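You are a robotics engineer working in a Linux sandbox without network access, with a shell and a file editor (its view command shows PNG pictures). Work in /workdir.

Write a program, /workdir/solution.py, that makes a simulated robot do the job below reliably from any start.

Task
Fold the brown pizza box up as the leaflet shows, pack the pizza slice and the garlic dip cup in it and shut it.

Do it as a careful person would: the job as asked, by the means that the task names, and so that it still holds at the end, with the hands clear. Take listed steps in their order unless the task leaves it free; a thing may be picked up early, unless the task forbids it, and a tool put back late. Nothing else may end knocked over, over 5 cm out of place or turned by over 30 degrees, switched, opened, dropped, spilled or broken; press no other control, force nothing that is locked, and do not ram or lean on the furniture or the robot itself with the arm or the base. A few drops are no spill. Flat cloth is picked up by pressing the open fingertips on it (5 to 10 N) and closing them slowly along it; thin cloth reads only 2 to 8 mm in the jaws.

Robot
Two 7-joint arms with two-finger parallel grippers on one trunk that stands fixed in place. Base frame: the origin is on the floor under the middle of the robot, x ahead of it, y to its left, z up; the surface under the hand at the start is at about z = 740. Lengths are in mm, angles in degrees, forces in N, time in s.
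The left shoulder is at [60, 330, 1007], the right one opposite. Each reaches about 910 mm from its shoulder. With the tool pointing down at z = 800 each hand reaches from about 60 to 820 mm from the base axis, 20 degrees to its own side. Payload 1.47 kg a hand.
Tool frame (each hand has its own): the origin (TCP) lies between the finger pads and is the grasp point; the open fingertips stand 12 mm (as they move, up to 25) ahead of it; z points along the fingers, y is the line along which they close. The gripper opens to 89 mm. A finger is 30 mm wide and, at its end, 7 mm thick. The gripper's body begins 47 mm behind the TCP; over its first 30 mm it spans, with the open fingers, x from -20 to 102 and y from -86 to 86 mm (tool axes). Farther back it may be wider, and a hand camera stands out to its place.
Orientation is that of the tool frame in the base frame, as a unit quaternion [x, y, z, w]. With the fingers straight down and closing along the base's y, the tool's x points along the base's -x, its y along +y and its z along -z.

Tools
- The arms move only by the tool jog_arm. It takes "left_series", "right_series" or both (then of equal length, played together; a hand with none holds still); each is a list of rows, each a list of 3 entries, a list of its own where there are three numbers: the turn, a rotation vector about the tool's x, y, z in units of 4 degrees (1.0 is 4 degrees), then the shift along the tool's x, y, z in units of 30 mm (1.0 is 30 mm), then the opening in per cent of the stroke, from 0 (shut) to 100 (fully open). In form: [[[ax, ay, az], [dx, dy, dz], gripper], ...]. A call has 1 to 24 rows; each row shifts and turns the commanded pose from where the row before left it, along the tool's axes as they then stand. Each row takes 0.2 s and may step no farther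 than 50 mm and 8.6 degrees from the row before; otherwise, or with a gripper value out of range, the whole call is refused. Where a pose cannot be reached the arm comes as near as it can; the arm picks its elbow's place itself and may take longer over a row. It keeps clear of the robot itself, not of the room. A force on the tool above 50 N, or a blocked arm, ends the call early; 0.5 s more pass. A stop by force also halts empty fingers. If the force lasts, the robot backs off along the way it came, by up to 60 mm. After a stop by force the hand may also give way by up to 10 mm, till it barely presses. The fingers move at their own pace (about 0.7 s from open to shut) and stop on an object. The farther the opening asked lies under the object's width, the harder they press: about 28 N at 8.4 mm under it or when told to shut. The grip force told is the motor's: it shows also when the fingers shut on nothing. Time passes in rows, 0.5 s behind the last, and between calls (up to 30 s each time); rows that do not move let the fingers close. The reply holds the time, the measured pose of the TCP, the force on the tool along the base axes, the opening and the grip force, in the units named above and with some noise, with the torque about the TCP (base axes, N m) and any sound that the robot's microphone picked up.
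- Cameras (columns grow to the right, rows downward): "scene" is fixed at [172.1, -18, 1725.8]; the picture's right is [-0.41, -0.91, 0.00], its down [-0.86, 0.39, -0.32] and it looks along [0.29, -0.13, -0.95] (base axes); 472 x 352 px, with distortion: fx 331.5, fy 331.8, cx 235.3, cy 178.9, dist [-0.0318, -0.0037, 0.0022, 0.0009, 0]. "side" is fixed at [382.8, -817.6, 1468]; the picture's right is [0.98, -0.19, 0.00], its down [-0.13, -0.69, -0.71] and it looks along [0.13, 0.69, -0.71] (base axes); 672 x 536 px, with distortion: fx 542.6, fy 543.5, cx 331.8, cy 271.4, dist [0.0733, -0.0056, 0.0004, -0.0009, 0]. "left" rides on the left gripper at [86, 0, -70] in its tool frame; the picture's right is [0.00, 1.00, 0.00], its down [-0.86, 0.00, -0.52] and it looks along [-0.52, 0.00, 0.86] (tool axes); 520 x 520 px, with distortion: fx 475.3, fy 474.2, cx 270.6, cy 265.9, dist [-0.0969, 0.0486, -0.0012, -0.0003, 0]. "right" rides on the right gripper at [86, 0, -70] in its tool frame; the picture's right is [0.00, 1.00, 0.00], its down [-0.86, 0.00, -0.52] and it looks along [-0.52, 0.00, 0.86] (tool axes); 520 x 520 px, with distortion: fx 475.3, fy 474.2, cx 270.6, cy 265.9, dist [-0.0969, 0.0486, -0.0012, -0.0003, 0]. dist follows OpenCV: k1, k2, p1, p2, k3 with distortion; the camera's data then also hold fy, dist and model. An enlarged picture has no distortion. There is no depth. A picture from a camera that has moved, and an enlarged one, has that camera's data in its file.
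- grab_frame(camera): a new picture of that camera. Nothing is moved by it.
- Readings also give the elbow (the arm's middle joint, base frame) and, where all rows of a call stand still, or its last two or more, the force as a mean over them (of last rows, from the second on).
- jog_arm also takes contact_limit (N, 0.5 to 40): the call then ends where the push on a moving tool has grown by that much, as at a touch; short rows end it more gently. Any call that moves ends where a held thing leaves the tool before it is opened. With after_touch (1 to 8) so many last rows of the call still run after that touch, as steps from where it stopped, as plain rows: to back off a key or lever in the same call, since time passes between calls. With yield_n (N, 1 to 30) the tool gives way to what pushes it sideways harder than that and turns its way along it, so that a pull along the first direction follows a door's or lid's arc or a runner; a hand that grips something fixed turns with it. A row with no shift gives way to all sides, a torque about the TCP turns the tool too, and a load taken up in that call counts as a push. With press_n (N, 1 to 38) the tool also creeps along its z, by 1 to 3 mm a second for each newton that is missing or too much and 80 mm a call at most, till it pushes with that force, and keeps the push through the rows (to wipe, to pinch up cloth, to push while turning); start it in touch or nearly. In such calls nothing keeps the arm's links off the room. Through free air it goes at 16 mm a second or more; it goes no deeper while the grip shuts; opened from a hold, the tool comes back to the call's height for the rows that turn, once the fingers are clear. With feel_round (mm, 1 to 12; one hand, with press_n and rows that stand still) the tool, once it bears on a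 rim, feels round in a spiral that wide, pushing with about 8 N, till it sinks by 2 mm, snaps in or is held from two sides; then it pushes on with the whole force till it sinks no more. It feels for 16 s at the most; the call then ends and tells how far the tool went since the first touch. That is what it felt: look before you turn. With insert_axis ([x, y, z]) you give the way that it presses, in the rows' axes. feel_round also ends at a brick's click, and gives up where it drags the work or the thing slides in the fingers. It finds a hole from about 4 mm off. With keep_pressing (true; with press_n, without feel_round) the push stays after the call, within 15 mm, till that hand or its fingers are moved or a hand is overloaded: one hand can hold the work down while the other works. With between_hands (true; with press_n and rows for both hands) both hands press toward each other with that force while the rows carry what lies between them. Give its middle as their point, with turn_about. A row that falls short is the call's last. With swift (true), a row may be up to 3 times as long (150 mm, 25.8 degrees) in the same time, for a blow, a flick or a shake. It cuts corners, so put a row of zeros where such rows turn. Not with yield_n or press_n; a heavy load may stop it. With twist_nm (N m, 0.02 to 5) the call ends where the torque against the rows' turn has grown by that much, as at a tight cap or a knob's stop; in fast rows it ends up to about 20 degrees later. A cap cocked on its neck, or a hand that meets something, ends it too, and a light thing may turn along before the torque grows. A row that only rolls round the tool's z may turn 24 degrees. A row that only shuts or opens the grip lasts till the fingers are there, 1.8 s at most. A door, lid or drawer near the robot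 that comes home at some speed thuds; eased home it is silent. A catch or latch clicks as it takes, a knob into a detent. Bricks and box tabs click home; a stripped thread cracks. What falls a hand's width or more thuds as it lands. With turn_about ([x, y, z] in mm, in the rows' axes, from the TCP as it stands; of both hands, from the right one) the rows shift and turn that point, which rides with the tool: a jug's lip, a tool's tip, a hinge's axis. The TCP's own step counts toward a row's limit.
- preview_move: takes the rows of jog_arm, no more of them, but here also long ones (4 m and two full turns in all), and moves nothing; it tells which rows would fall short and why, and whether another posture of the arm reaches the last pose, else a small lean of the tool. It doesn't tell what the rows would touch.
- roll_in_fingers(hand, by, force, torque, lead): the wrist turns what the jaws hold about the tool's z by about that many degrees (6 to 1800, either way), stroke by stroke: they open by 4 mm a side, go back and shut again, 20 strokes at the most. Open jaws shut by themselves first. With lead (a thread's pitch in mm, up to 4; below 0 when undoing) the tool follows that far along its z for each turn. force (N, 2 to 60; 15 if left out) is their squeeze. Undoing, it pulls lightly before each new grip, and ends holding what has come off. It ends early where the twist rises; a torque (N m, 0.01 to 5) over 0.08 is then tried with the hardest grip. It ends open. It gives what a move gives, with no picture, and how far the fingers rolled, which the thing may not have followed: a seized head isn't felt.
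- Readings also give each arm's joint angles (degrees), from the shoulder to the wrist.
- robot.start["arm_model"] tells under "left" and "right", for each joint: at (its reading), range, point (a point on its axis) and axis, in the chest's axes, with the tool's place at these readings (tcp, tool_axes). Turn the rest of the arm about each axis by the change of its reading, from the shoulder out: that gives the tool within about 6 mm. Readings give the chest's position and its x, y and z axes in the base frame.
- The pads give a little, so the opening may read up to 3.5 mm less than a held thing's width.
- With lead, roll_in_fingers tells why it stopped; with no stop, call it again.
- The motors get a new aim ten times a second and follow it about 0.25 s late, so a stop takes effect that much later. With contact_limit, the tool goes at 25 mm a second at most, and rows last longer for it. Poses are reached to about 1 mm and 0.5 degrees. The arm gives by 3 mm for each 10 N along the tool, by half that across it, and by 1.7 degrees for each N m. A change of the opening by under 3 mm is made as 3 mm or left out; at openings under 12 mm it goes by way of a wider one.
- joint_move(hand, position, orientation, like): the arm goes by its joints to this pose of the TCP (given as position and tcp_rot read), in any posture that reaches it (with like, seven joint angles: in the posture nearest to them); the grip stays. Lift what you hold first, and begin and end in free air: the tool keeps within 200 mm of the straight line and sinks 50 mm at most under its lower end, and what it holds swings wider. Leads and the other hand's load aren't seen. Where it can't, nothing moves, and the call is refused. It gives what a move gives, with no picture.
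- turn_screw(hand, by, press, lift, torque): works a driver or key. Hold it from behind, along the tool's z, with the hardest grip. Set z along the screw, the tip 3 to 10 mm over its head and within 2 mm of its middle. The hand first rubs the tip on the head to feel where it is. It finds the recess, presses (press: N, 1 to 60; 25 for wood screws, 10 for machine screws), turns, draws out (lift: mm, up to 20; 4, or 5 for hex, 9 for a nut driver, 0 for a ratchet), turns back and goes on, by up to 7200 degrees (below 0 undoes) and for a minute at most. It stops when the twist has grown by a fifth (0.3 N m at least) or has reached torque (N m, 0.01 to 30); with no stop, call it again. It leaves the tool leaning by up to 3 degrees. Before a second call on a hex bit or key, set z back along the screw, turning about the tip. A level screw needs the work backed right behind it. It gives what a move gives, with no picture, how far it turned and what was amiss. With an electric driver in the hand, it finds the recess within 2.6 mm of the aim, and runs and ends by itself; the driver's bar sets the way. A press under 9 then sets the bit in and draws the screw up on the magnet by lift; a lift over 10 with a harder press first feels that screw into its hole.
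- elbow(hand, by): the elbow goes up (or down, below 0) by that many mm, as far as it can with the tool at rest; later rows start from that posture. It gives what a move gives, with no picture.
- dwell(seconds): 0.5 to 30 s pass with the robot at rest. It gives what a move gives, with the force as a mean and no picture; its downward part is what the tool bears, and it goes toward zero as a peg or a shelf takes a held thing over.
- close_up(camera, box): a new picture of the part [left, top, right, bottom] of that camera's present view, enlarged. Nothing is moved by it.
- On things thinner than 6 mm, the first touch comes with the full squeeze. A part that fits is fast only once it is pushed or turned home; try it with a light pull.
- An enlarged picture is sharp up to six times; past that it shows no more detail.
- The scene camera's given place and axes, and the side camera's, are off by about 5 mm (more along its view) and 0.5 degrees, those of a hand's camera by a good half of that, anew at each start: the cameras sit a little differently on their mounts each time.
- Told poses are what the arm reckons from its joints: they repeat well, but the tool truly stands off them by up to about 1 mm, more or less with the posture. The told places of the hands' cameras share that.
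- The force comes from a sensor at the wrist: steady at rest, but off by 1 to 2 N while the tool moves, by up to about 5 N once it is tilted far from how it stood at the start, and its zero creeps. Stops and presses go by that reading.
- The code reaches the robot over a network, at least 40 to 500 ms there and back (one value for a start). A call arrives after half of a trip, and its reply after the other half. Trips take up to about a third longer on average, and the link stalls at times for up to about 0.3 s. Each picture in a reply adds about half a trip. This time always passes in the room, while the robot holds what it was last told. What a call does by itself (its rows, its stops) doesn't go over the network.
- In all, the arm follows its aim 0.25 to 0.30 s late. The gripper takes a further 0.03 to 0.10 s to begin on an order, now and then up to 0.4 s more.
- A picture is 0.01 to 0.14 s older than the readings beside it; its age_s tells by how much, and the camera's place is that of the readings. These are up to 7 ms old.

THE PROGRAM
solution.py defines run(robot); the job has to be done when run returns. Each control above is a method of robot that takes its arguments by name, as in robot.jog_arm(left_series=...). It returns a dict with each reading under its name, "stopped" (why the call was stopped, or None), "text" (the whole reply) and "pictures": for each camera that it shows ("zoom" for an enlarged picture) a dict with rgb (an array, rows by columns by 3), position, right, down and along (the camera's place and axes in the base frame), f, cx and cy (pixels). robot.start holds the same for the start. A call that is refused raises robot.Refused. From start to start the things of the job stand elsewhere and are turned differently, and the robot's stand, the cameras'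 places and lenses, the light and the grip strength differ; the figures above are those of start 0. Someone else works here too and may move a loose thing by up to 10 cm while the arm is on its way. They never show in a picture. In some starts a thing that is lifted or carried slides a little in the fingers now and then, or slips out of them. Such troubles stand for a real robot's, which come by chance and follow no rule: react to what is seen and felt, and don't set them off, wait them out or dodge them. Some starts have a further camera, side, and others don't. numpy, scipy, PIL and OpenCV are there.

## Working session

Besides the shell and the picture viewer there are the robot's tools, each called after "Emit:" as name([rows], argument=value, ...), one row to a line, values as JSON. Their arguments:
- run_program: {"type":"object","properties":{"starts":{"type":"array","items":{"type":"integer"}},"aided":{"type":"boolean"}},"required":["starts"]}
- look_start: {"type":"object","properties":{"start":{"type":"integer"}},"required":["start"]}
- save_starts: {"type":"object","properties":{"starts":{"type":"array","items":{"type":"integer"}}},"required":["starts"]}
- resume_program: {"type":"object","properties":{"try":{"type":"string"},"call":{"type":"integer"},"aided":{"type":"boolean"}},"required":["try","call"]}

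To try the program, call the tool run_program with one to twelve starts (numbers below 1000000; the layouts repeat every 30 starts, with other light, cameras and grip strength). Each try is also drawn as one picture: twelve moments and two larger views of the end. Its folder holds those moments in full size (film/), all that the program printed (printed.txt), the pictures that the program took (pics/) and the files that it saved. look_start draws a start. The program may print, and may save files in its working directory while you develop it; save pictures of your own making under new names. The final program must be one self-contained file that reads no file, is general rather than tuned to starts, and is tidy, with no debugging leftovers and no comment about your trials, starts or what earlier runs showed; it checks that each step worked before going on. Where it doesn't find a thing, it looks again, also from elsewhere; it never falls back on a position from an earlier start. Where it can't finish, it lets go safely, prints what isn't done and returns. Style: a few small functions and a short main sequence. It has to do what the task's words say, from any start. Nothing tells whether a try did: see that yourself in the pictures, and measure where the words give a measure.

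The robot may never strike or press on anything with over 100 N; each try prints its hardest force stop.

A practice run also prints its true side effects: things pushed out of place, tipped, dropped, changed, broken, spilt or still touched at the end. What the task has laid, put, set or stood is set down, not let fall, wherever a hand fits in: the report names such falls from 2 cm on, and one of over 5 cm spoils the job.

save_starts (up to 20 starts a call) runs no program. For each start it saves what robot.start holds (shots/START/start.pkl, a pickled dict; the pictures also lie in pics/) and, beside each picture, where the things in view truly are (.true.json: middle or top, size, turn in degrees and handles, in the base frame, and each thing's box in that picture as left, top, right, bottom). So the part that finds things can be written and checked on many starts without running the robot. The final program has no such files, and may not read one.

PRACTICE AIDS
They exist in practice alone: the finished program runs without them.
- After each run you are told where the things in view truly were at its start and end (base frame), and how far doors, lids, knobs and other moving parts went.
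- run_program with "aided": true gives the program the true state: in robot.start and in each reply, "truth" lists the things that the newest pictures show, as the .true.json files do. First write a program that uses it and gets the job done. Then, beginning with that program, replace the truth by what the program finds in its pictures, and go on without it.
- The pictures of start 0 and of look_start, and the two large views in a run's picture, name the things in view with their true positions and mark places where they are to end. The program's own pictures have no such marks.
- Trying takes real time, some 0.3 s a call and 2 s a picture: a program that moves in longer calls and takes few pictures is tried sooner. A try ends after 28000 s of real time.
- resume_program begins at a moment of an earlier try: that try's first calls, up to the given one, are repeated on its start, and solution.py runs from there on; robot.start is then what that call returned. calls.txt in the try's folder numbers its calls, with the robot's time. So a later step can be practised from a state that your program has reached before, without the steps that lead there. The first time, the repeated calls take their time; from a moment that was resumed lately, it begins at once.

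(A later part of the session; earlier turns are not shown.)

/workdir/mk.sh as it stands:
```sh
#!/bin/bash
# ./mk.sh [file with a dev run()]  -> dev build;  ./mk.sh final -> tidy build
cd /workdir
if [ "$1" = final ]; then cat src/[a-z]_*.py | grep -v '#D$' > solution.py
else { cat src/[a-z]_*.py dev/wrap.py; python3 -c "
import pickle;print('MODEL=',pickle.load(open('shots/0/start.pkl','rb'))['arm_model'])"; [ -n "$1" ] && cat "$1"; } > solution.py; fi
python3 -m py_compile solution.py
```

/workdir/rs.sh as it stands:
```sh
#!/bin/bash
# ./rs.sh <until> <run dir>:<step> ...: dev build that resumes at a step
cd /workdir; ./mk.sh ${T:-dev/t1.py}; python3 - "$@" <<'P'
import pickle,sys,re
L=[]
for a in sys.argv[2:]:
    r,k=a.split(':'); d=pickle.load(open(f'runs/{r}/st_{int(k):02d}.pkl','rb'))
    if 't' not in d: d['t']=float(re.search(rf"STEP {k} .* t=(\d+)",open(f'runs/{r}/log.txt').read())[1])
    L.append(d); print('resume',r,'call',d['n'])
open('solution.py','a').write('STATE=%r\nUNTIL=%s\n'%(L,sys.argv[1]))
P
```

```bash
cd /workdir; cat src/d_fold.py
```

```text
# ---------------------------------------------------------------- folding

def upward(angle):
    """The way along a panel of the front that is raised by angle."""
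    return vec(0, *cos_sin(angle))


def standing(rig, picture, hinge, out, length):
    """The angle of a raised panel, seen from its inner side: where its edge begins to hide the table."""
    angles = np.arange(30, 126)
    c, s = (part[:, None, None] for part in cos_sin(angles))
    edge = hinge + np.arange(-20, 21, 5)[:, None] * np.cross(out, Z)
    edge = edge + length * (c * out + s * Z) + CARD / 2 * (s * out + (1 - c) * Z)
    hidden = (picture.at(apply(rig.box, edge)) > BROWN - .1).mean(1) > .5
    return int(angles[hidden.argmax()])


def lift(rig, hand, hinge, out, length, axes, top):
    """Raise a flat panel by the grip of a pad pressed against its edge; it springs part way back."""
    tip, grip = fingertip(axes, STROKE, out, -1), 16

    def beside(height):
        return finger(hinge + (length + 6) * out + height * Z, axes, STROKE, out, -1)

    rig.go(hand, beside(90), beside(35))
    rig.ease(hand, beside(6), limit=4)
    zero = rig.force(hand)
    rig.nudge(hand, -9 * Z, step=2, contact_limit=2)
    ground = rig.point(hand, tip)[2]
    rig.nudge(hand, -7 * out - Z, step=3)
    for _ in range(5):
        if (rig.force(hand) - zero) @ out > grip - 1:
            break
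        rig.push(hand, tip, -out, zero + grip * out + 2 * Z)
    print(f" lift z0={ground:.1f} at={(rig.point(hand, tip) - hinge) @ out - length:.1f} F0={zero} F={rig.force(hand) - zero}")  #D
    for _ in range(10):
        angle = np.degrees(np.arcsin(np.clip((rig.point(hand, tip)[2] - ground) / length, 0, 1)))
        gripped = (rig.force(hand) - zero) @ out > 2
        if angle > top or not gripped:
            break
        (c0, s0), (c, s) = cos_sin(angle), cos_sin(angle + 8)
        bend = min(240, 18 * (angle + 8)) / length
        rig.push(hand, tip, length * ((c - c0) * out + (s - s0) * Z),
                 zero + (grip * c + bend * s) * out + (grip * s - bend * c) * Z)
        print(f"  z={rig.point(hand, tip)[2] - ground:.1f} F={rig.force(hand) - zero} {_angles(rig)}")  #D
    rig.go(hand, beside(max(8, rig.point(hand, tip)[2] - 5)), beside(ground + 2), step=5)
    rig.settle(hand)
    rig.state("released")  #D
    return gripped


def raise_edge(rig, hand, hinge, out, length, axes, top):
    """Lift a flat panel, feel for its edge again and swing it up steeply; the pad cannot slide on it."""
    if not any(lift(rig, hand, hinge, out, length, axes, top) for _ in range(3)):
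        raise Trouble("the panel's edge slips off the finger")
    rig.nudge(hand, -22 * out, step=3, contact_limit=2.5)
    rig.show("edge", hand)  #D
    c0, s0 = cos_sin(14)
    rig.ease(hand, *[rig.here(hand, (length * (c - c0) - 1.5) * out + length * (s - s0) * Z)
                     for c, s in map(cos_sin, range(14, 69, 6))], step=6, limit=25)
    rig.show("hook", hand)  #D


def crease(rig, hinge, out, length, axes, eye, bend, wanted, width=STROKE):
    """Fold a flat panel over with the right hand, so far that it springs back to the wanted angle."""
    radius, axes = length - 8, turn(np.cross(out, Z), -2) @ axes

    def behind(angle, above=0):
        c, s = cos_sin(angle)
        reach, height = ((length * c, length * s - 9) if angle <= 90
                         else (radius * c, radius * s + CARD / 2 * (1 - c)))
        return finger(hinge + (reach + CARD / 2 * s - 2) * out + (height + above) * Z, axes, width, out, -1)

    for attempt in range(4):
        angle = standing(rig, locate(rig, "right", eye), hinge, out, length)
        print("   standing", angle)  #D
        if angle >= wanted:
            return
        if attempt == 3:
            raise Trouble("the panel does not stay up")
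        if angle > 60:
            bend += 5
            rig.go("right", behind(35, 70), behind(35))
        else:
            raise_edge(rig, "right", hinge, out, length, axes, 30)
        rig.ease("right", *map(behind, range(75, min(bend, 136), 8)), step=6, limit=25)
        for angle in np.linspace(min(bend, 135), bend, 6)[1:]:
            rig.go("right", *[behind(angle)] * 2, step=3)
            rig.show(f" {angle:.0f}", "right")  #D
            if norm(rig.force("right")) > 24:
                break
        rig.wait(4)
        rig.show("bent", "right")  #D
        rig.go("right", *map(behind, np.linspace(bend - 15, 60, 6)), step=12)
        rig.nudge("right", 10 * out + 50 * Z)


def fold_side(rig, sx):
    hold(rig, "left", 35, 32, width=36, lean=42)
    rig.flat -= {"sides", "front ears", "back ears"}
    crease(rig, vec(86.5 * sx, -25, 0), sx * X, WALL, facing(Y, 42), vec(0, -150, 300), 162, 80)


def fold_ear(rig, sx, sy):
    """Sweep an ear round with one finger while the other backs the side wall."""
    hand, holder, bend = ("left", "right", 146) if sy > 0 else ("right", "left", 152)
    corner, inward, axes = vec(86.5 * sx, 88.5 * sy, 0), -sx * X, facing(INWARD[hand], 25)
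    eye = vec(0, 120, 300) if sy > 0 else vec(0, -170, 300)

    def behind(angle, height=36, radius=35):
        c, s = cos_sin(angle)
        across = radius * s - CARD / 2 * c - 5 * np.clip((100 - angle) / 20, 0, 1)
        width = np.interp(angle, [0, 70, 100, bend], [30, 60, 60, 35 * cos_sin(bend)[1] + CARD])
        return finger(corner + across * inward + (radius * c + CARD / 2 * s) * sy * Y + height * Z,
                      axes, width, inward, 1)

    hold(rig, holder, -60 if sy > 0 else 15, 34)
    locate(rig, hand, eye)
    rig.go(hand, behind(-65, 110, 45), behind(-65, 36, 45))
    rig.ease(hand, *map(behind, np.linspace(-50, bend, 20)), step=7)
    rig.wait(3)
    rig.show("ear", hand)  #D
    rig.go(hand, *map(behind, np.linspace(bend - 15, 70, 5)), behind(70, 90), step=12)
    outside = [[corner - out * inward + along * sy * Y + 30 * Z for out in (2, 8, 14)] for along in (20, 30, 40)]
    if (locate(rig, hand, eye).at(apply(rig.box, outside)) > BROWN).mean() > .25:
        raise Trouble("the ear still stands out")


def on_inner_wall(wall, fold, reach, off=CARD / 2):
    """A point of the inner wall; fold is the sum of the two creases at the wall's top."""
    return (vec(-12, 91.5, CARD / 2) + WALL * upward(wall) + 6 * upward(wall + np.clip(fold - 24, fold / 3, 96))
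            + reach * upward(wall + fold) + off * upward(wall + fold - 90))


def pinched(wall, tilt=0, inward=0):
    """The waypoint that holds the inner wall by its root, tilted into the box."""
    place = on_inner_wall(wall, 90 - wall + tilt, 7, 0) - inward * upward(wall)
    return finger(place, turn(X, tilt) @ facing(X, 20), 0, None, -1)


def raise_front_wall(rig):
    """Lift the end of the front strip, then pinch it and carry the wall up against the ears."""
    hinge, axes = vec(-12, 143, 0), turn(X, -2) @ facing(X, 20)
    hold(rig, "right", -60, 34)
    locate(rig, "left", vec(70, 130, 280), X, 16)
    rig.flat -= {"inner wall"}
    raise_edge(rig, "left", hinge, Y, 50, axes, 46)
    rig.ease("left", finger(hinge + vec(0, 4, 26), axes, 30, Y, -1), step=3, limit=25)
    rig.show("hooked", "left")  #D
    rig.go("left", *[pinched(2)] * 4)
    rig.show("pinched", "left")  #D
    if rig.width("left") < .5:
        raise Trouble("the front wall is not between the fingers")
    rig.flat -= {"front wall"}
    rig.ease("left", *map(pinched, range(6, 91, 6)), step=6, limit=25)
    rig.wait(3)
    rig.show("up", "left")  #D
    crease_wall_top(rig)


def crease_wall_top(rig):
    """Swing the pinched wall out again while pushing along it: that bends the outer of its two creases."""
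    inward, last = 0, 0
    for wall in range(78, 5, -8):
        force = np.interp(wall, [6, 22, 38, 62, 78], [16, 26, 33, 28, 14])
        inward += np.clip(.3 * (last - rig.force("left") @ upward(wall + 8)), -3, 3)
        frame, _ = pinched(wall, np.interp(wall, [6, 38], [20, 0]), inward)
        lag = rig.give("left", vec(-15, 0, 24)) @ upward(wall) * force
        rig.go("left", *[(pose(-lag) @ frame, 0)] * 2, step=5, swing=4)
        last = force
        rig.show(f"{wall} {inward:.1f}", "left")  #D
    rig.wait(3)
    rig.go("left", *[pinched(wall, 20) for wall in range(10, 91, 10)], step=5)
    rig.show("back", "left")  #D
    rig.wait(2)
    rig.go("left", *[pinched(wall, 10) for wall in (75, 60)], step=5)
    rig.grip("left", 50)
    rig.go("left", finger([-12, 125, 125], facing(X, 20), 50))
    rig.state("creased")  #D


def roll_front_wall(rig):
    """Straddle the wall, roll the inner wall over the ears and press its tabs into the slots."""
    axes, tilt = facing(X, 20), 12

    def rolling(wall, fold):
        place = on_inner_wall(wall, fold, np.interp(fold, [100, 125, 160], [30, 38, 44]))
        lean = np.interp(wall + fold, [160, 190, 248], [-32, -15, tilt])
        gap, across, out = vec(0, 93.3, 0) + WALL * upward(wall) - place, upward(lean), upward(wall - 90)
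        width = max(gap @ across, gap @ out / (across @ out), 42 * (wall < 70))
        return finger(place, turn(X, lean) @ axes, width, -Y, -1)

    hold(rig, "right", -60, 34)
    locate(rig, "left", vec(70, 55, 300), X, 16)
    rig.go("left", finger([-14, 150, 110], turn(X, -32) @ axes, 42, -Y, -1), rolling(40, 45))
    rig.heard = ""
    for wall, fold in ((56, 70), (63, 94), (75, 83), (87, 72), (87, 90), (87, 105), (87, 120), (88, 132), (88, 145), (89, 158)):
        rig.ease("left", rolling(wall, fold), step=4, limit=25)
        rig.show(f"{wall} {fold}", "left")  #D
    across, span = upward(tilt), rig.here("left")[1]
    for _ in range(6):
        width = rig.here("left")[1] - 4
        closed = max(width + 2, rig.width("left") - 4)
        rig.go("left", *[rig.here("left", across * (span - closed) / 2, width)] * 3)
        rig.show(f"w{width:.0f}", "left")  #D
        span = closed
    rig.grip("left", 35)
    rig.show("open", "left")  #D
    rig.nudge("left", 60 * Z)
    above = [finger([-14, 88.5, z], facing(X, 10), 0, None, -1) for z in (70, 70, 70, 58)]
    rig.go("left", *above)
    rig.nudge("left", -12 * Z, step=2, contact_limit=3)
    for _ in range(4):
        rig.show("top", "left")  #D
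        if rig.heard.count("click") >= 2:
            break
        rig.nudge("left", -2.5 * Z)
        rig.wait(1)
    rig.nudge("left", 80 * Z)
    if "click" not in rig.heard:
        raise Trouble("the tabs do not click in")
    rig.flat -= {"slots"}


def raise_back_wall(rig):
    """Swing the tray up by its front wall, which folds the back wall on to the ears, and lay it down again."""
    def by_front_wall(angle, width=0, above=0):
        swing = pose([0, -91.5, CARD], turn(X, angle)) @ pose([0, 91.5, -CARD / 2])
        return swing @ finger([-14, 88.5, 24 + above], facing(X, 15), width, None, -1)[0], width

    release(rig)
    locate(rig, "left", OVER_TRAY)
    rig.move({"left": [view(vec(0, 330, 330), -Y)], "right": [by_front_wall(0, 36, 150)]})
    rig.go("right", by_front_wall(0, 36, 45))
    rig.ease("right", by_front_wall(0, 36), limit=6)
    rig.grip("right", 0)
    rig.show("pinch", "right")  #D
    if not 5 < rig.width("right") < 14:
        raise Trouble("the front wall is not between the fingers")
    rig.flat -= {"lid"}
    rig.ease("right", *map(by_front_wall, range(5, 91, 5)), step=9, limit=15)
    rig.wait(4)
    rig.show("upright", "right")  #D
    rig.state("up", "left")  #D
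    if rig.width("right") < 5:
        raise Trouble("the front wall has slipped out")
    rig.go("right", *map(by_front_wall, range(85, -1, -5)), step=16)
    rig.grip("right", 36)
    rig.go("right", by_front_wall(0, 36, 150))


def pin_lid(rig):
    """Press the slanting lid down on the table; the tray tips up meanwhile."""
    if not rig.holding:
        release(rig)
        locate(rig, "left", OVER_TRAY)
        hold(rig, "left", -178, 32, width=36, lean=42)


def fold_wing(rig, sx):
    pin_lid(rig)
    rig.flat -= {"wings"}
    crease(rig, vec(83 * sx, -240, 0), sx * X, 40, facing(Y, 42), vec(0, -310, 300), 165, 88)


def fold_flap(rig):
    pin_lid(rig)
    crease(rig, vec(-30, -312, 0), -Y, 41, facing(X, 20), vec(0, -310, 300), 115, 58, width=30)
    rig.flat -= {"flap"}
    release(rig)
```

```bash
cd /workdir; cat src/e_pack.py src/f_main.py; cat dev/t1.py
```

```text
# ---------------------------------------------------------------- packing and shutting

SHOULDER = vec(60, 330, TABLE)  # the spot under the left one, in the base frame
CARRY = 62  # how high the food is lifted, to pass over the walls


def heading(azimuth):
    return vec(*cos_sin(azimuth), 0)


def seek(rig, name):
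    """Look over the table for a food; returns its frame in the base frame."""
    for x, y in ((510, 0), (540, -130), (420, 110)):
        go_high(rig, "left", x, y)
        spot = find_food(rig.picture("left"), rig.box, name)
        if spot is not None:
            return spot
    raise Trouble(f"the {name} is not to be seen")


def pick(rig, name):
    """Grip a food from above; returns its frame, with x toward the camera, and the hand's pose."""
    spot, size = seek(rig, name), FOOD[name]["size"]
    for _ in range(5):
        place, away = apply(inv(rig.box), spot[:3, 3]), (spot[:3, 3] - SHOULDER) @ rig.box[:3, :3]
        outward = np.degrees(np.arctan2(away[1], away[0]))
        azimuth = outward - 20
        if size[0] > size[1]:
            azimuth = outward + (rotvec(inv(rig.box) @ spot)[2] - outward + 140) % 180 - 140
        rig.go("left", view(place + 260 * Z, heading(np.clip(azimuth, outward - 50, outward + 30))))
        seen = find_food(rig.picture("left"), rig.box, name)
        last, spot = spot, seek(rig, name) if seen is None else seen
        rig.food(name, spot)  #D
        if seen is not None and norm((spot - last)[:3, 3]) < 3:
            break
    else:
        raise Trouble(f"the {name} does not keep still")
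    axes = turn(np.cross(away, Z), np.clip((norm(away) - 680) / 4, 0, 25)) @ facing(heading(azimuth), 0)
    place, tip = apply(inv(rig.box), spot[:3, 3]), fingertip(axes, size[1])
    low = pose(place + (4 + 15 * abs(axes[2, 0]) + size[1] / 2 * abs(axes[2, 1])) * Z - axes @ tip, axes)
    rig.go("left", (pose(80 * Z) @ low, size[1] + 20))
    seen = find_food(rig.picture("left"), rig.box, name)
    if seen is None or norm((seen - spot)[:3, 3]) > 12:
        raise Trouble(f"the {name} has moved")
    rig.go("left", (pose(28 * Z) @ low, size[1] + 20))
    rig.ease("left", (low, size[1] + 20), limit=4)
    rig.grip("left", FOOD[name]["opening"])
    rig.wait(.5)
    rig.show(f"grip {rig.reading['left_grip_force']}", "left")  #D
    return pose(place, turn(Z, azimuth)), low


def packed(rig, name):
    """Whether a food lies in the box, clear of the walls."""
    seen = find_packed(locate(rig, "left", OVER_TRAY), rig.box, name)
    rig.food(name, None)  #D
    print("   seen", len(seen), seen.mean(0) if len(seen) else "")  #D
    return len(seen) > 150 and abs(seen[:, :2]).max() < 78


def pack(rig, name):
    """Carry a food over the front wall and set it down in the box."""
    if packed(rig, name):
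        return
    food = FOOD[name]
    spot, low = pick(rig, name)
    goal, grasp = vec(*food["place"], CARD), inv(spot) @ low
    entry, start = vec(goal[0], 130, CARD), rotvec(spot)[2]
    way = [(spot[:3, 3] + t * (entry - spot[:3, 3]), start + t * (food["azimuth"] - start)) for t in (0, .5, 1)]
    way = [(pose(place + CARRY * Z, turn(Z, azimuth)) @ grasp, food["opening"])
           for place, azimuth in way + [(goal, food["azimuth"])]]
    try:
        rig.go("left", *way, step=20, swing=6, loaded=True)
        rig.show(f"over {rig.reading['left_grip_force']}", "left")  #D
        rig.picture("left")  #D
        rig.food(name, None)  #D
    finally:
        rig.nudge("left", (low[2, 3] + CARD - rig.here("left")[0][2, 3]) * Z, step=4, contact_limit=3)
        rig.show(f"down {rig.reading['left_grip_force']}", "left")  #D
        rig.grip("left", food["size"][1] + 10)
        rig.nudge("left", 90 * Z, step=15)
    if not packed(rig, name):
        raise Trouble(f"the {name} is not in the box")


def along(angle):
    """The way from the back hinge to the lid's end, when that is raised by angle."""
    c, s = cos_sin(angle)
    return vec(0, -c, s)


def on_lid(wall, lid, reach, flap=0, beyond=0):
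    """A point on the outside, reach along the lid and beyond along the flap, at these fold angles."""
    return (vec(0, -91.5, CARD / 2) + WALL * along(wall) + reach * along(wall + lid)
            + beyond * along(wall + lid + flap) + CARD / 2 * along(wall + lid + flap - 90))


def shut(rig):
    """The right hand brings the lid over from behind; the left tucks the flap in and presses it home."""
    def behind(wall, lid, reach, off=0):
        axes, out = facing(Y, 60 - lid / 5), along(wall + lid - 90)
        return finger(on_lid(wall, lid, reach) + out * (off + 15 * abs(axes[:, 0] @ out)), axes, 50)

    def stop(y, z):
        return finger([0, y, z], facing(-Y, 50), 50, None, 1)

    def tuck(lid, flap, beyond=23, off=0):
        return finger(on_lid(90, lid, 172, flap, beyond) + off * along(lid + flap), facing(-Y, 30), 50, None, 1)

    def on_top(lid, above=0):
        return finger(on_lid(90, lid, 160) + above * Z, facing(-Y, 35), 50, None, -1)

    locate(rig, "left", OVER_TRAY)
    rig.move({"left": [stop(135, 110), stop(105, 42)],
              "right": [finger([0, -350, 220], facing(Y, 30), 50), finger([0, -340, 60], facing(Y, 60), 50)]})
    rig.ease("left", stop(94, 42), limit=6)
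    rig.go("right", behind(25, 0, 150, 10))
    rig.go("right", *[behind(wall, 0, 150) for wall in range(30, 86, 5)], step=20)
    rig.show("90")  #D
    rig.go("right", behind(88, 0, 50), step=15)
    rig.go("right", *[behind(90, lid, 50) for lid in range(10, 71, 5)], step=4)
    rig.show("70")  #D
    rig.nudge("left", 30 * Y)
    rig.go("left", tuck(68, 55, off=30), tuck(68, 55, off=10))
    rig.go("left", *[tuck(70, flap) for flap in (70, 85, 100, 118)], step=4)
    rig.show("tuck")  #D
    for lid in (75, 79):
        rig.move({"left": [tuck(lid, 118, 21)], "right": [behind(90, lid + 2, 50)]}, step=4)
        rig.show(f"in{lid}")  #D
    rig.nudge("left", vec(0, 20, 8), step=5)
    rig.go("left", rig.here("left", vec(0, 10, 50)), on_top(76, 8))
    rig.show("out")  #D
    for lid in (83, 87, 90):
        rig.move({"left": [on_top(lid)], "right": [behind(90, lid + 2, 50)]}, step=4)
        rig.show(f"down{lid}")  #D
    rig.go("left", on_top(95), step=4, contact_limit=8)
    rig.nudge("left", -2 * Z)
    rig.wait(5)
    rig.show("top")  #D
    rig.nudge("left", 30 * Z, step=8)
    rig.nudge("right", 4 * Z)
    rig.nudge("right", vec(0, -20, 60))
    release(rig)
    rig.wait(10)
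    locate(rig, "left", OVER_TRAY)
    rig.go("right", view(vec(0, -150, 250), Y, 65))
    gap = [[(x, 86, z) for x in range(-60, 61, 10)] for z in (WALL + 14, WALL + 18)]
    print("   gap", rig.picture("right").at(apply(rig.box, gap)).mean(1))  #D
    rig.state("end")  #D
    if (rig.picture("right").at(apply(rig.box, gap)) > BROWN).mean() > .5:
        raise Trouble("the lid stands open")
    release(rig)


# ---------------------------------------------------------------- the job

STEPS = [
    ("make room", make_room), ("calibrate the cameras", calibrate),
    ("near side wall", fold_side, -1), ("far side wall", fold_side, 1),
    ("near front ear", fold_ear, -1, 1), ("far front ear", fold_ear, 1, 1),
    ("front wall", raise_front_wall), ("inner wall", roll_front_wall), ("make room for the lid", make_room),
    ("near back ear", fold_ear, -1, -1), ("far back ear", fold_ear, 1, -1),
    ("back wall", raise_back_wall),
    ("near wing", fold_wing, -1), ("far wing", fold_wing, 1), ("lid flap", fold_flap),
    ("pack the slice", pack, "pizza slice"), ("pack the cup", pack, "dip cup"), ("shut the lid", shut),
]


def back_off(rig):
    """Open the hands where they are and lift them clear, the one that pins the card last."""
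    holder = rig.holding[:1]
    for hand in set(HANDS) - set(holder):
        rig.settle(hand)
        rig.grip(hand, min(rig.width(hand) + 20, STROKE))
        rig.nudge(hand, max(0, 200 - rig.here(hand)[0][2, 3]) * Z, step=10)
    let_go(rig, *holder)


def recover(rig):
    """Find the box afresh, and bring it back if it has been moved."""
    before = rig.box
    survey(rig)
    if norm((rig.box - before)[:3, 3]) > 25 and "lid" in rig.flat:
        make_room(rig)


def manage(rig, name, step, *arguments):
    """Do a step, in up to three attempts; returns whether it worked."""
    for attempt in range(3):
        try:
            if attempt:
                recover(rig)
            step(rig, *arguments)
            return True
        except Trouble as trouble:
            print(f"{name}: {trouble}")
            rig.state("TROUBLE")  #D
            with suppress(Trouble):
                back_off(rig)
    return False


def run(robot):
    rig = Rig(robot)
    for number, step in enumerate(STEPS):
        if not manage(rig, *step):
            print("Not done:", ", ".join(name for name, *_ in STEPS[number:]))
            return
    print("The box is folded, packed and shut.")

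def run(robot):
    rig=Rig(robot); k0=_load(rig,STATE) if STATE else 0
    try:
        for k in range(k0,min(UNTIL,len(STEPS))):
            _save(rig,k)
            if not manage(rig,*STEPS[k]): print('FAILED',k); return
        _save(rig,k+1)
    except Exception: print(_tb.format_exc())
```

```bash
cd /workdir; cat src/b_vision.py; cat dev/wrap.py; cat dev/ed.py
```

```text
# ---------------------------------------------------------------- seeing

BROWN, BLUE = .36, .14  # log(red / blue): card is above the first, the table under the second
RED = -.12  # log(green / other colours) is under this on the pepperoni
ODD = .18  # colours farther apart than this belong to different things
IDEAL = (450, -115)  # the place of the box, in the base frame, that suits the arms best
CELL = 4.0  # of the table's map, which is laid out in the base frame
MAP = np.stack(np.meshgrid(np.arange(120, 900, CELL), np.arange(-760, 560, CELL), [TABLE],
                           indexing="ij"), -1)[:, :, 0]


class Picture:
    """A camera frame without its lens distortion; fix is the error of the camera's mount."""

    def __init__(self, data, fix):
        self.lens = np.array([[data["f"], 0, data["cx"]],
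                              [0, data.get("fy", data["f"]), data["cy"]], [0, 0, 1]])
        self.told = pose(data["position"], np.c_[data["right"], data["down"], data["along"]])
        self.fix = fix
        rgb = cv2.undistort(np.float32(data["rgb"]), self.lens, np.float32(data.get("dist", [0] * 5)))
        rgb = cv2.GaussianBlur(rgb, (0, 0), .8) + 4
        dark = cv2.morphologyEx(np.uint8((rgb.max(2) < 45) & (np.ptp(rgb, 2) < 14)), cv2.MORPH_OPEN, np.ones((9, 9)))
        rgb[cv2.dilate(dark, np.ones((13, 13))) > 0] = np.nan  # the fingers and the picture's rim
        self.brown = np.log(rgb[..., 0] / rgb[..., 2])
        self.green = np.log(rgb[..., 1] / np.sqrt(rgb[..., 0] * rgb[..., 2]))
        table = (self.brown > -.5) & (self.brown < .05) & (abs(self.green) < .12)
        brown, green, light = (layer - (np.median(layer[table]) if table.any() else 0)
                               for layer in (self.brown, self.green, np.log(rgb.mean(2))))
        self.odd = np.hypot(brown, green)  # how far a colour is from the table's
        self.thing = self.odd + np.maximum(0, light - .1) / 2  # counting glare too

    def camera(self):
        return self.told @ pose(self.fix[:3], Rotation.from_rotvec(self.fix[3:], degrees=True).as_matrix())

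    def rays(self, points):
        """Directions, in the camera's axes, in which points of the base frame are seen."""
        seen = apply(inv(self.camera()), points)
        return seen / np.maximum(seen[..., 2:], 1e-3)

    def land(self, rays, height):
        """The points of the base frame at which rays come down to a height."""
        camera = self.camera()
        rays = rays @ camera[:3, :3].T
        return camera[:3, 3] + rays * ((height - camera[2, 3]) / rays[:, 2])[:, None]

    def at(self, points, layer="brown"):
        """A colour measure at a grid of points of the base frame; NaN where nothing is seen."""
        pixels = np.float32(self.rays(points) @ self.lens.T)
        return cv2.remap(getattr(self, layer), pixels[..., 0], pixels[..., 1], cv2.INTER_LINEAR,
                         borderValue=np.nan)


def find_edges(picture, box, flat, reach):
    """Where card meets table within reach of the outline: rays, outline points and normals."""
    points, normals, foot = outline(flat)
    eye = apply(inv(box), picture.camera()[:3, 3])
    outside = ((eye - points) * normals).sum(1)
    rim = foot & (outside < 0) & (points[:, 1] > -85) & ("slots" not in flat)
    points[:, 2] = np.where(rim, WALL + CARD, np.where(outside > 0, 0, CARD))
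    steps = np.arange(-reach - 2.5, reach + 2.6, .25)
    profile = picture.at(apply(box, points[:, None] + steps[:, None] * normals[:, None]))
    mean = np.lib.stride_tricks.sliding_window_view(profile, 10, 1).mean(2)
    inner, outer = mean[:, :-11], mean[:, 11:]
    contrast = np.where((inner > BROWN) & (outer < BROWN - .1), inner - outer, 0)
    best = contrast.argmax(1)
    good = (contrast.max(1) > .3) & (best > 0) & (best < contrast.shape[1] - 1)
    good &= ~foot | rim | (outside > .15 * eye[2])
    found = points + steps[10 + best, None] * normals
    return picture.rays(apply(box, found[good])), points[good], normals[good]


def fit_box(pictures, box, flat, reaches=(10, 4, 2), doubt=(20, 20, 5), fixes=()):
    """Lay the outline on the pictures; the mount errors named in fixes are worked out with it.

    doubt is how far off the given box frame may be: along X, along Y and about Z.
    Returns the box frame, and how many edge points fix it in its least certain direction.
    """
    start = box

    def gaps(guess):
        for fix, value in zip(fixes, guess[3:].reshape(-1, 6)):
            fix[:] = value
        back = inv(start @ pose([*guess[:2], 0], turn(Z, guess[2])))
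        return np.concatenate([((apply(back, picture.land(rays, TABLE + points[:, 2])) - points) * normals).sum(1)
                               for picture, (rays, points, normals) in zip(pictures, edges)])

    def misfit(guess):
        gap = gaps(guess)
        return np.r_[gap / (1 + (4 * gap / reach) ** 2) ** .25 / 2, guess / spread]

    spread = np.r_[doubt, np.tile([2, 2, 2, .2, .2, .2], len(fixes))]
    guess = np.concatenate([np.zeros(3), *fixes])
    for reach in reaches:
        edges = [find_edges(picture, box, flat, reach) for picture in pictures]
        guess = least_squares(misfit, guess, x_scale=spread).x
        box = start @ pose([*guess[:2], 0], turn(Z, guess[2]))
    agree = np.vstack([normals for _, _, normals in edges])[abs(gaps(guess)) < 1.5, :2]
    return box, np.linalg.eigvalsh(agree.T @ agree)[0]


def table_map(pictures, layer):
    """A colour measure over the table; where pictures differ, the one that sees the table counts."""
    return np.fmin.reduce([picture.at(MAP, layer) for picture in pictures])


def stencil(flat, yaw, grow=0):
    """The flat panels as a mask in map cells, with the box's origin in its middle."""
    mask = np.zeros((201, 201), np.uint8)
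    for name in flat:
        for mirror in (1, -1):
            shape = np.multiply(PANELS[name], [mirror, 1]) @ turn(Z, yaw)[:2, :2].T
            cv2.fillPoly(mask, [np.int32(np.round(shape[:, ::-1] / CELL)) + 100], 1)
    return cv2.dilate(mask, cv2.getStructuringElement(cv2.MORPH_ELLIPSE, (2 * grow + 1,) * 2))


def find_box(brown, flat):
    """The box frame that best explains the table's map, or None."""
    card = np.float32(brown > BROWN) - np.float32(brown < BLUE)
    best, box = .9, None
    for yaw in range(-60, 61, 2):
        inside = stencil(flat, yaw)
        ring = stencil(flat, yaw, 6) - inside
        score = cv2.filter2D(card, -1, np.float32(inside / inside.sum() - ring / ring.sum()),
                             borderType=cv2.BORDER_CONSTANT)
        if score.max() > best:
            best, box = score.max(), on_table(*MAP.reshape(-1, 3)[score.argmax(), :2], yaw)
    return box


def best_place(odd, box, flat):
    """A box frame that both arms reach well, on the table and clear of the things on it."""
    blue = np.uint8(odd < ODD)
    _, labels, stats, _ = cv2.connectedComponentsWithStats(cv2.morphologyEx(blue, cv2.MORPH_OPEN, np.ones((7, 7))))
    hull = cv2.convexHull(cv2.findNonZero(np.uint8(labels == 1 + stats[1:, cv2.CC_STAT_AREA].argmax())))
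    table = cv2.fillConvexPoly(np.zeros_like(blue), hull, 1)
    local = apply(inv(box), MAP)
    own = cv2.remap(stencil(flat, 0, 3 if "slots" in flat else 8), np.float32(local[..., 1] / CELL + 100),
                    np.float32(local[..., 0] / CELL + 100), cv2.INTER_NEAREST)
    free = np.uint8(blue | own | np.isnan(odd) | (1 - table))
    free = cv2.morphologyEx(free, cv2.MORPH_CLOSE, np.ones((3, 3)))
    room = CELL * np.minimum(cv2.distanceTransform(free, cv2.DIST_L2, 5),
                             cv2.distanceTransform(table, cv2.DIST_L2, 5) + 5)
    cv2.imwrite(f"map_{len(flat)}.png", np.uint8(np.clip(np.hstack([np.nan_to_num(odd) * 300, room * 4]), 0, 255))[::-1])  #D
    ground = np.vstack([outline(flat)[0][::3], [(x, y, 0) for x in (-60, 0, 60) for y in range(-300, 90, 30)]])
    places = np.array([(x, y) for x in range(380, 541, 10) for y in range(-300, 1, 10)])
    choices = []
    for yaw in (-10, -5, 0, 5, 10):
        cells = np.int32((places[:, None] + (ground @ turn(Z, yaw).T)[:, :2] - MAP[0, 0, :2]) / CELL + .5)
        clear = np.minimum(room[cells[..., 0], cells[..., 1]].min(1), 44)
        score = clear - abs(places - IDEAL) @ [.1, .05] - .6 * abs(yaw)
        choices.append((score.max(), *places[score.argmax()], yaw, clear[score.argmax()]))
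    print("place", max(choices))  #D
    return on_table(*max(choices)[1:4])


def find_food(picture, box, name):
    """The frame under a food that lies on the table, with x along its length, or None."""
    length, width, height = FOOD[name]["size"]
    grid = cv2.resize(MAP, None, fx=2, fy=2) + height * Z
    thing = picture.at(grid, "thing")
    beside = (abs(apply(inv(box), grid)[..., :2] - (0, -110)) > (90, 207)).any(2)
    mask = cv2.morphologyEx(np.uint8(beside & (thing > ODD)), cv2.MORPH_CLOSE, np.ones((3, 3)))
    depth = cv2.distanceTransform(mask, cv2.DIST_L2, 5) * CELL / 2
    count, labels = cv2.connectedComponents(np.uint8(depth > 14))  # cores, so that neighbours part
    for core in (labels == label for label in range(1, count)):
        middle, sides, yaw = cv2.minAreaRect(np.float32(grid[core][:, :2]))
        extra = np.sort(sides) + 28 - (width, length)
        away = cv2.distanceTransform(np.uint8(~core), cv2.DIST_L2, 5) * CELL / 2
        alone = (thing[(away > 20) & (away < 30)] < ODD).mean() > .5
        red = (picture.at(grid, "green")[core] < RED).mean() > .1
        if -10 < extra.min() and extra.max() < 25 and alone and red == (name == "pizza slice"):
            return on_table(*middle, yaw + 90 * (sides[1] > sides[0]))
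    return None


def find_packed(picture, box, name):
    """The places in the box (N x 3) at which a food's telling colour shows."""
    grid = np.stack(np.meshgrid(*[np.arange(-80, 81, 2)] * 2, [CARD + FOOD[name]["size"][2]]), -1)[:, :, 0]
    brown, green = (picture.at(apply(box, grid), layer) for layer in ("brown", "green"))
    mask = green < RED if name == "pizza slice" else (brown < BROWN) & (green > -.03)
    size = 4 if name == "pizza slice" else 13  # in cells: under a round of pepperoni, over glare on the cheese
    return grid[cv2.morphologyEx(np.uint8(mask), cv2.MORPH_OPEN, np.ones((size, size))) > 0]

# ---- dev wrapper
np.set_printoptions(precision=1,suppress=True,linewidth=200)
import pickle as _pk, traceback as _tb
_log=open('log.txt','w'); _q=open('q.txt','w')
def print(*a): _log.write(' '.join(map(str,a))+'\n'); _log.flush()
_AB={'right side':'Rs','left side':'Ls','right front ear':'Rfe','left front ear':'Lfe','front wall':'fw','wall top':'wt','inner wall':'iw','right back ear':'Rbe','left back ear':'Lbe','back wall':'bw','lid':'lid','right lid wing':'Rw','left lid wing':'Lw','lid flap':'fl'}
def _note(s,control,r,count=True):
    if not hasattr(s,'things'): s.things={}; s.n=0; s.fresh=[]
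    s.n+=count
    for l in r.get('text','').split('\n'):
        if any(k in l for k in('heard','short','thud')): print('   >>',l[:160])
    if r.get('stopped') and 'as much as' not in r['stopped'] and 'left the tool' not in r['stopped']: print('   stopped:',r['stopped'][:110])
    t=r.get('truth') or []
    if isinstance(t,dict): t=t.get('things',[])
    for x in t: s.things[x['name'].replace('brown pizza box ','')]=x
    s.fresh=[x['name'].replace('brown pizza box ','') for x in t]
    _q.write(f"{s.n} {control} {s.reading['left_joint angles']} {s.reading['right_joint angles']} {s.reading['left_position']} {s.reading['left_tcp_rot']} {s.reading['right_position']} {s.reading['right_tcp_rot']}\n"); _q.flush()
    if control=='grab_frame':
        for cam,p in r['pictures'].items():
            _pk.dump(dict(pic={k:v for k,v in p.items() if k!='rgb'},box=s.box,flat=set(s.flat),fix={h:v.copy() for h,v in s.fix.items()},truth=t,cam=cam),open(f'g_{s.n:03d}.pkl','wb'))
            cv2.imwrite(f'g_{s.n:03d}.png',p['rgb'][:,:,::-1])
def _angles(s): return ' '.join(f"{a}={s.things[n]['now']:.0f}" for n,a in _AB.items() if n in s.fresh and abs(s.things[n]['now'])>.5)
def _state(s,tag='',cam=None):
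    if cam: s.call('grab_frame',camera=cam)
    b=s.things.get('brown pizza box'); o=''
    if b:
        c=apply(inv(s.box),b['centre']); yaw=(b['yaw']-rotvec(s.box)[2])%360-180
        o=f"box{c[:2]} yaw{yaw:.1f}"+(f" tilt{b['tilt']}" if b['tilt'] else '')+('' if 'brown pizza box' in s.fresh else '(stale)')
    print(f"{tag:10s} #{s.n} t={s.reading['time_s']:.0f} {o} | {_angles(s)}")
def _show(s,tag='',*hands):
    o=f"{tag:10s}"
    for h in hands or HANDS:
        e=(s.measured(h)-s.aim[h][0])[:3,3]@s.box[:3,:3]
        o+=f" {h[0].upper()} p{s.point(h,vec(0,0,0))} e{e} F{s.force(h)} g{s.width(h):.1f}"
    print(o,'|',_angles(s))
def _snap(s,cam,name,centre=(0,0,20),size=200):
    if cam not in CAMS: CAMS[cam]=s.call('grab_frame',camera=cam)['pictures'][cam]
    c=CAMS[cam]; d=apply(s.box,centre)-c['position']; z=d@c['along']; u=c['cx']+c['f']*(d@c['right'])/z; v=c['cy']+c['f']*(d@c['down'])/z; w=size*c['f']/z; H,W=c['rgb'].shape[:2]
    c=s.call('close_up',camera=cam,box=[int(max(0,u-w)),int(max(0,v-.8*w)),int(min(W,u+w)),int(min(H,v+.8*w))])['pictures']['zoom']
    cv2.imwrite(f'snap_{s.n:03d}{name}.png',c['rgb'][:,:,::-1]); s.state(name)
CAMS={}
Rig.note,Rig.state,Rig.show,Rig.snap=_note,_state,_show,_snap
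_init=Rig.__init__
def _new(s,robot):
    if 'arm_model' not in robot.start: robot.start['arm_model']=MODEL
    CAMS.update({k:v for k,v in (robot.start.get('pictures') or {}).items() if k in('scene','side')})
    _init(s,robot); s.note('start',robot.start,False)
Rig.__init__=_new

def _food(s,name,spot):
    t=s.things.get('garlic dip cup' if 'cup' in name else name); o=''
    if t: o=f"true(box){apply(inv(s.box),t['centre'])} yaw{(t['yaw']+90-rotvec(s.box)[2])%180:.0f} tilt{t['tilt']}"
    if t and spot is not None: o+=f" err{(spot[:2,3]-t['centre'][:2])} {(rotvec(spot)[2]-t['yaw'])%180-90:.1f}"
    print(f"food #{s.n} {name} {'-' if spot is None else ''} {o}")
Rig.food=_food
def _save(s,k):
    print(f"STEP {k} {STEPS[k][0] if k<len(STEPS) else ''} #{s.n} t={s.reading['time_s']:.0f} at {s.box[:2,3]} {rotvec(s.box)[2]:.0f}")
    _pk.dump(dict(k=k,n=s.n,t=float(s.reading['time_s']),box=s.box.tolist(),flat=sorted(s.flat),fix={h:v.tolist() for h,v in s.fix.items()},holding=s.holding,pinned=s.pinned,aim={h:(v[0].tolist(),float(v[1])) for h,v in s.aim.items()}),open(f'st_{k:02d}.pkl','wb'))
def _load(s,d):
    if isinstance(d,list): d=min(d,key=lambda d:sum(norm(np.array(v[0])[:3,3]-s.measured(h)[:3,3]) for h,v in d['aim'].items())+abs(d.get('t',s.reading['time_s'])-s.reading['time_s']))
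    s.n=d['n']; s.box=np.array(d['box']); s.flat=set(d['flat']); s.fix={h:np.array(v) for h,v in d['fix'].items()}; s.holding=tuple(d['holding']); s.pinned=d['pinned']; s.aim={h:(np.array(v[0]),v[1]) for h,v in d['aim'].items()}; return d['k']
STATE=None; UNTIL=99
def sub(f,a,b):
    f={'A':'src/a_geometry.py','V':'src/b_vision.py','R':'src/c_rig.py','D':'src/d_fold.py','P':'src/e_pack.py','M':'src/f_main.py'}.get(f,f)
    s=open(f).read(); assert s.count(a)==1,(f,s.count(a),a); open(f,'w').write(s.replace(a,b))
def fn(f,name,new):
    """replace a whole top-level function"""
    import re
    f={'A':'src/a_geometry.py','V':'src/b_vision.py','R':'src/c_rig.py','D':'src/d_fold.py','P':'src/e_pack.py','M':'src/f_main.py'}.get(f,f)
    s=open(f).read(); a=s.index(f'def {name}('); m=re.search(r'\n\n\n(?=\S)',s[a:]); b=a+m.start()+1 if m else len(s)
    open(f,'w').write(s[:a]+new.strip('\n')+'\n'+s[b:])
```

```bash
cd /workdir; ./rs.sh 18 063_start28:11 058_start2:11 057_start13:11; ls runs | tail -30
```

```text
resume 063_start28 call 249
resume 058_start2 call 275
resume 057_start13 call 250
043_start13
044_start13
045_start13
046_start0
047_start13
048_start13
049_start13
050_start13
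051_start13
052_start13
053_start13
054_start13
055_start10
055_start13
055_start2
055_start21
056_start13
057_start13
058_start2
059_start13
060_start13
061_start2
062_start2
063_start0
063_start16
063_start28
063_start7
064_start28
065_start16
066_start16
```

Emit:
resume_program(try="063_start28", call=249, aided=true)

```text
start 28: the program ran to its end; ended at 872 s after 262 calls; force stops 0; side effects: none; picture: runs/067_start28/film.png
truly, at the start (base frame, mm): brown pizza box middle [488.0, 40.0, 741.0], turned 175.0 degrees; pizza slice middle [776.0, 80.0, 750.0], turned -74.0 degrees; brown pizza box inside top [488.0, 38.0, 743.0], turned 175.0 degrees; garlic dip cup middle [593.0, 333.0, 752.0], turned -110.0 degrees; brown pizza box lid middle [467.0, -185.0, 741.0], turned to 0.0 degrees (shut 90.0, open 0.0); brown pizza box back wall middle [478.0, -75.0, 741.0], turned to -0.0 degrees (shut 90.0, open 0.0); brown pizza box right lid wing middle [366.0, -179.0, 741.0], turned to 0.0 degrees (shut 90.0, open 0.0); brown pizza box right back ear middle [368.0, -64.0, 741.0], turned to 0.0 degrees (shut 90.0, open 0.0); brown pizza box left lid wing middle [567.0, -198.0, 741.0], turned to 0.0 degrees (shut 90.0, open 0.0); brown pizza box right front ear middle [390.0, 167.0, 741.0], turned to -0.0 degrees (shut 90.0, open 0.0); brown pizza box left back ear middle [588.0, -85.0, 741.0], turned to 0.0 degrees (shut 90.0, open 0.0); brown pizza box lid flap middle [457.0, -291.0, 741.0], turned to 0.0 degrees (shut 90.0, open 0.0); brown pizza box inner wall middle [505.0, 209.0, 741.0], turned to 0.0 degrees (shut 90.0, open 0.0); brown pizza box wall top middle [502.0, 183.0, 741.0], turned to -0.0 degrees (shut 90.0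, open 0.0); brown pizza box front wall middle [499.0, 155.0, 741.0], turned to -0.0 degrees (shut 90.0, open 0.0); brown pizza box right side middle [378.0, 51.0, 741.0], turned to 0.0 degrees (shut 90.0, open 0.0)
truly, at the end (base frame, mm): brown pizza box middle [526.0, -291.0, 741.0], turned -168.0 degrees; pizza slice middle [483.0, -253.0, 780.0], turned -168.0 degrees; brown pizza box inside top [526.0, -293.0, 743.0], turned -168.0 degrees; garlic dip cup middle [593.0, 333.0, 752.0], turned -110.0 degrees; brown pizza box lid flap middle [584.0, -565.0, 872.0], turned to 67.8 degrees (shut 90.0, open 0.0); brown pizza box right lid wing middle [487.0, -505.0, 827.0], turned to 87.9 degrees (shut 90.0, open 0.0); brown pizza box left lid wing middle [647.0, -471.0, 827.0], turned to 94.0 degrees (shut 90.0, open 0.0); brown pizza box lid middle [569.0, -494.0, 809.0], turned to -1.2 degrees (shut 90.0, open 0.0)
truly, parts that move: brown pizza box lid turns from 90 (shut) to 0 (open) degrees: 0 at the start, -1.4 to 4.9 on the way, -1.2 at the end; brown pizza box back wall turns from 90 (shut) to 0 (open) degrees: -0 at the start, -0.4 to 85.8 on the way, 31 at the end; brown pizza box right lid wing turns from 90 (shut) to 0 (open) degrees: 0 at the start, 0 to 150.6 on the way, 87.9 at the end; brown pizza box right back ear turns from 90 (shut) to 0 (open) degrees: 0 at the start, 0 to 89.3 on the way, 84.9 at the end; brown pizza box left lid wing turns from 90 (shut) to 0 (open) degrees: 0 at the start, 0 to 160 on the way, 94 at the end; brown pizza box right front ear turns from 90 (shut) to 0 (open) degrees: -0 at the start, -0 to 89.6 on the way, 89.6 at the end; brown pizza box left back ear turns from 90 (shut) to 0 (open) degrees: 0 at the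 start, 0 to 89.3 on the way, 85.7 at the end; brown pizza box lid flap turns from 90 (shut) to 0 (open) degrees: 0 at the start, 0 to 116.1 on the way, 67.8 at the end
```

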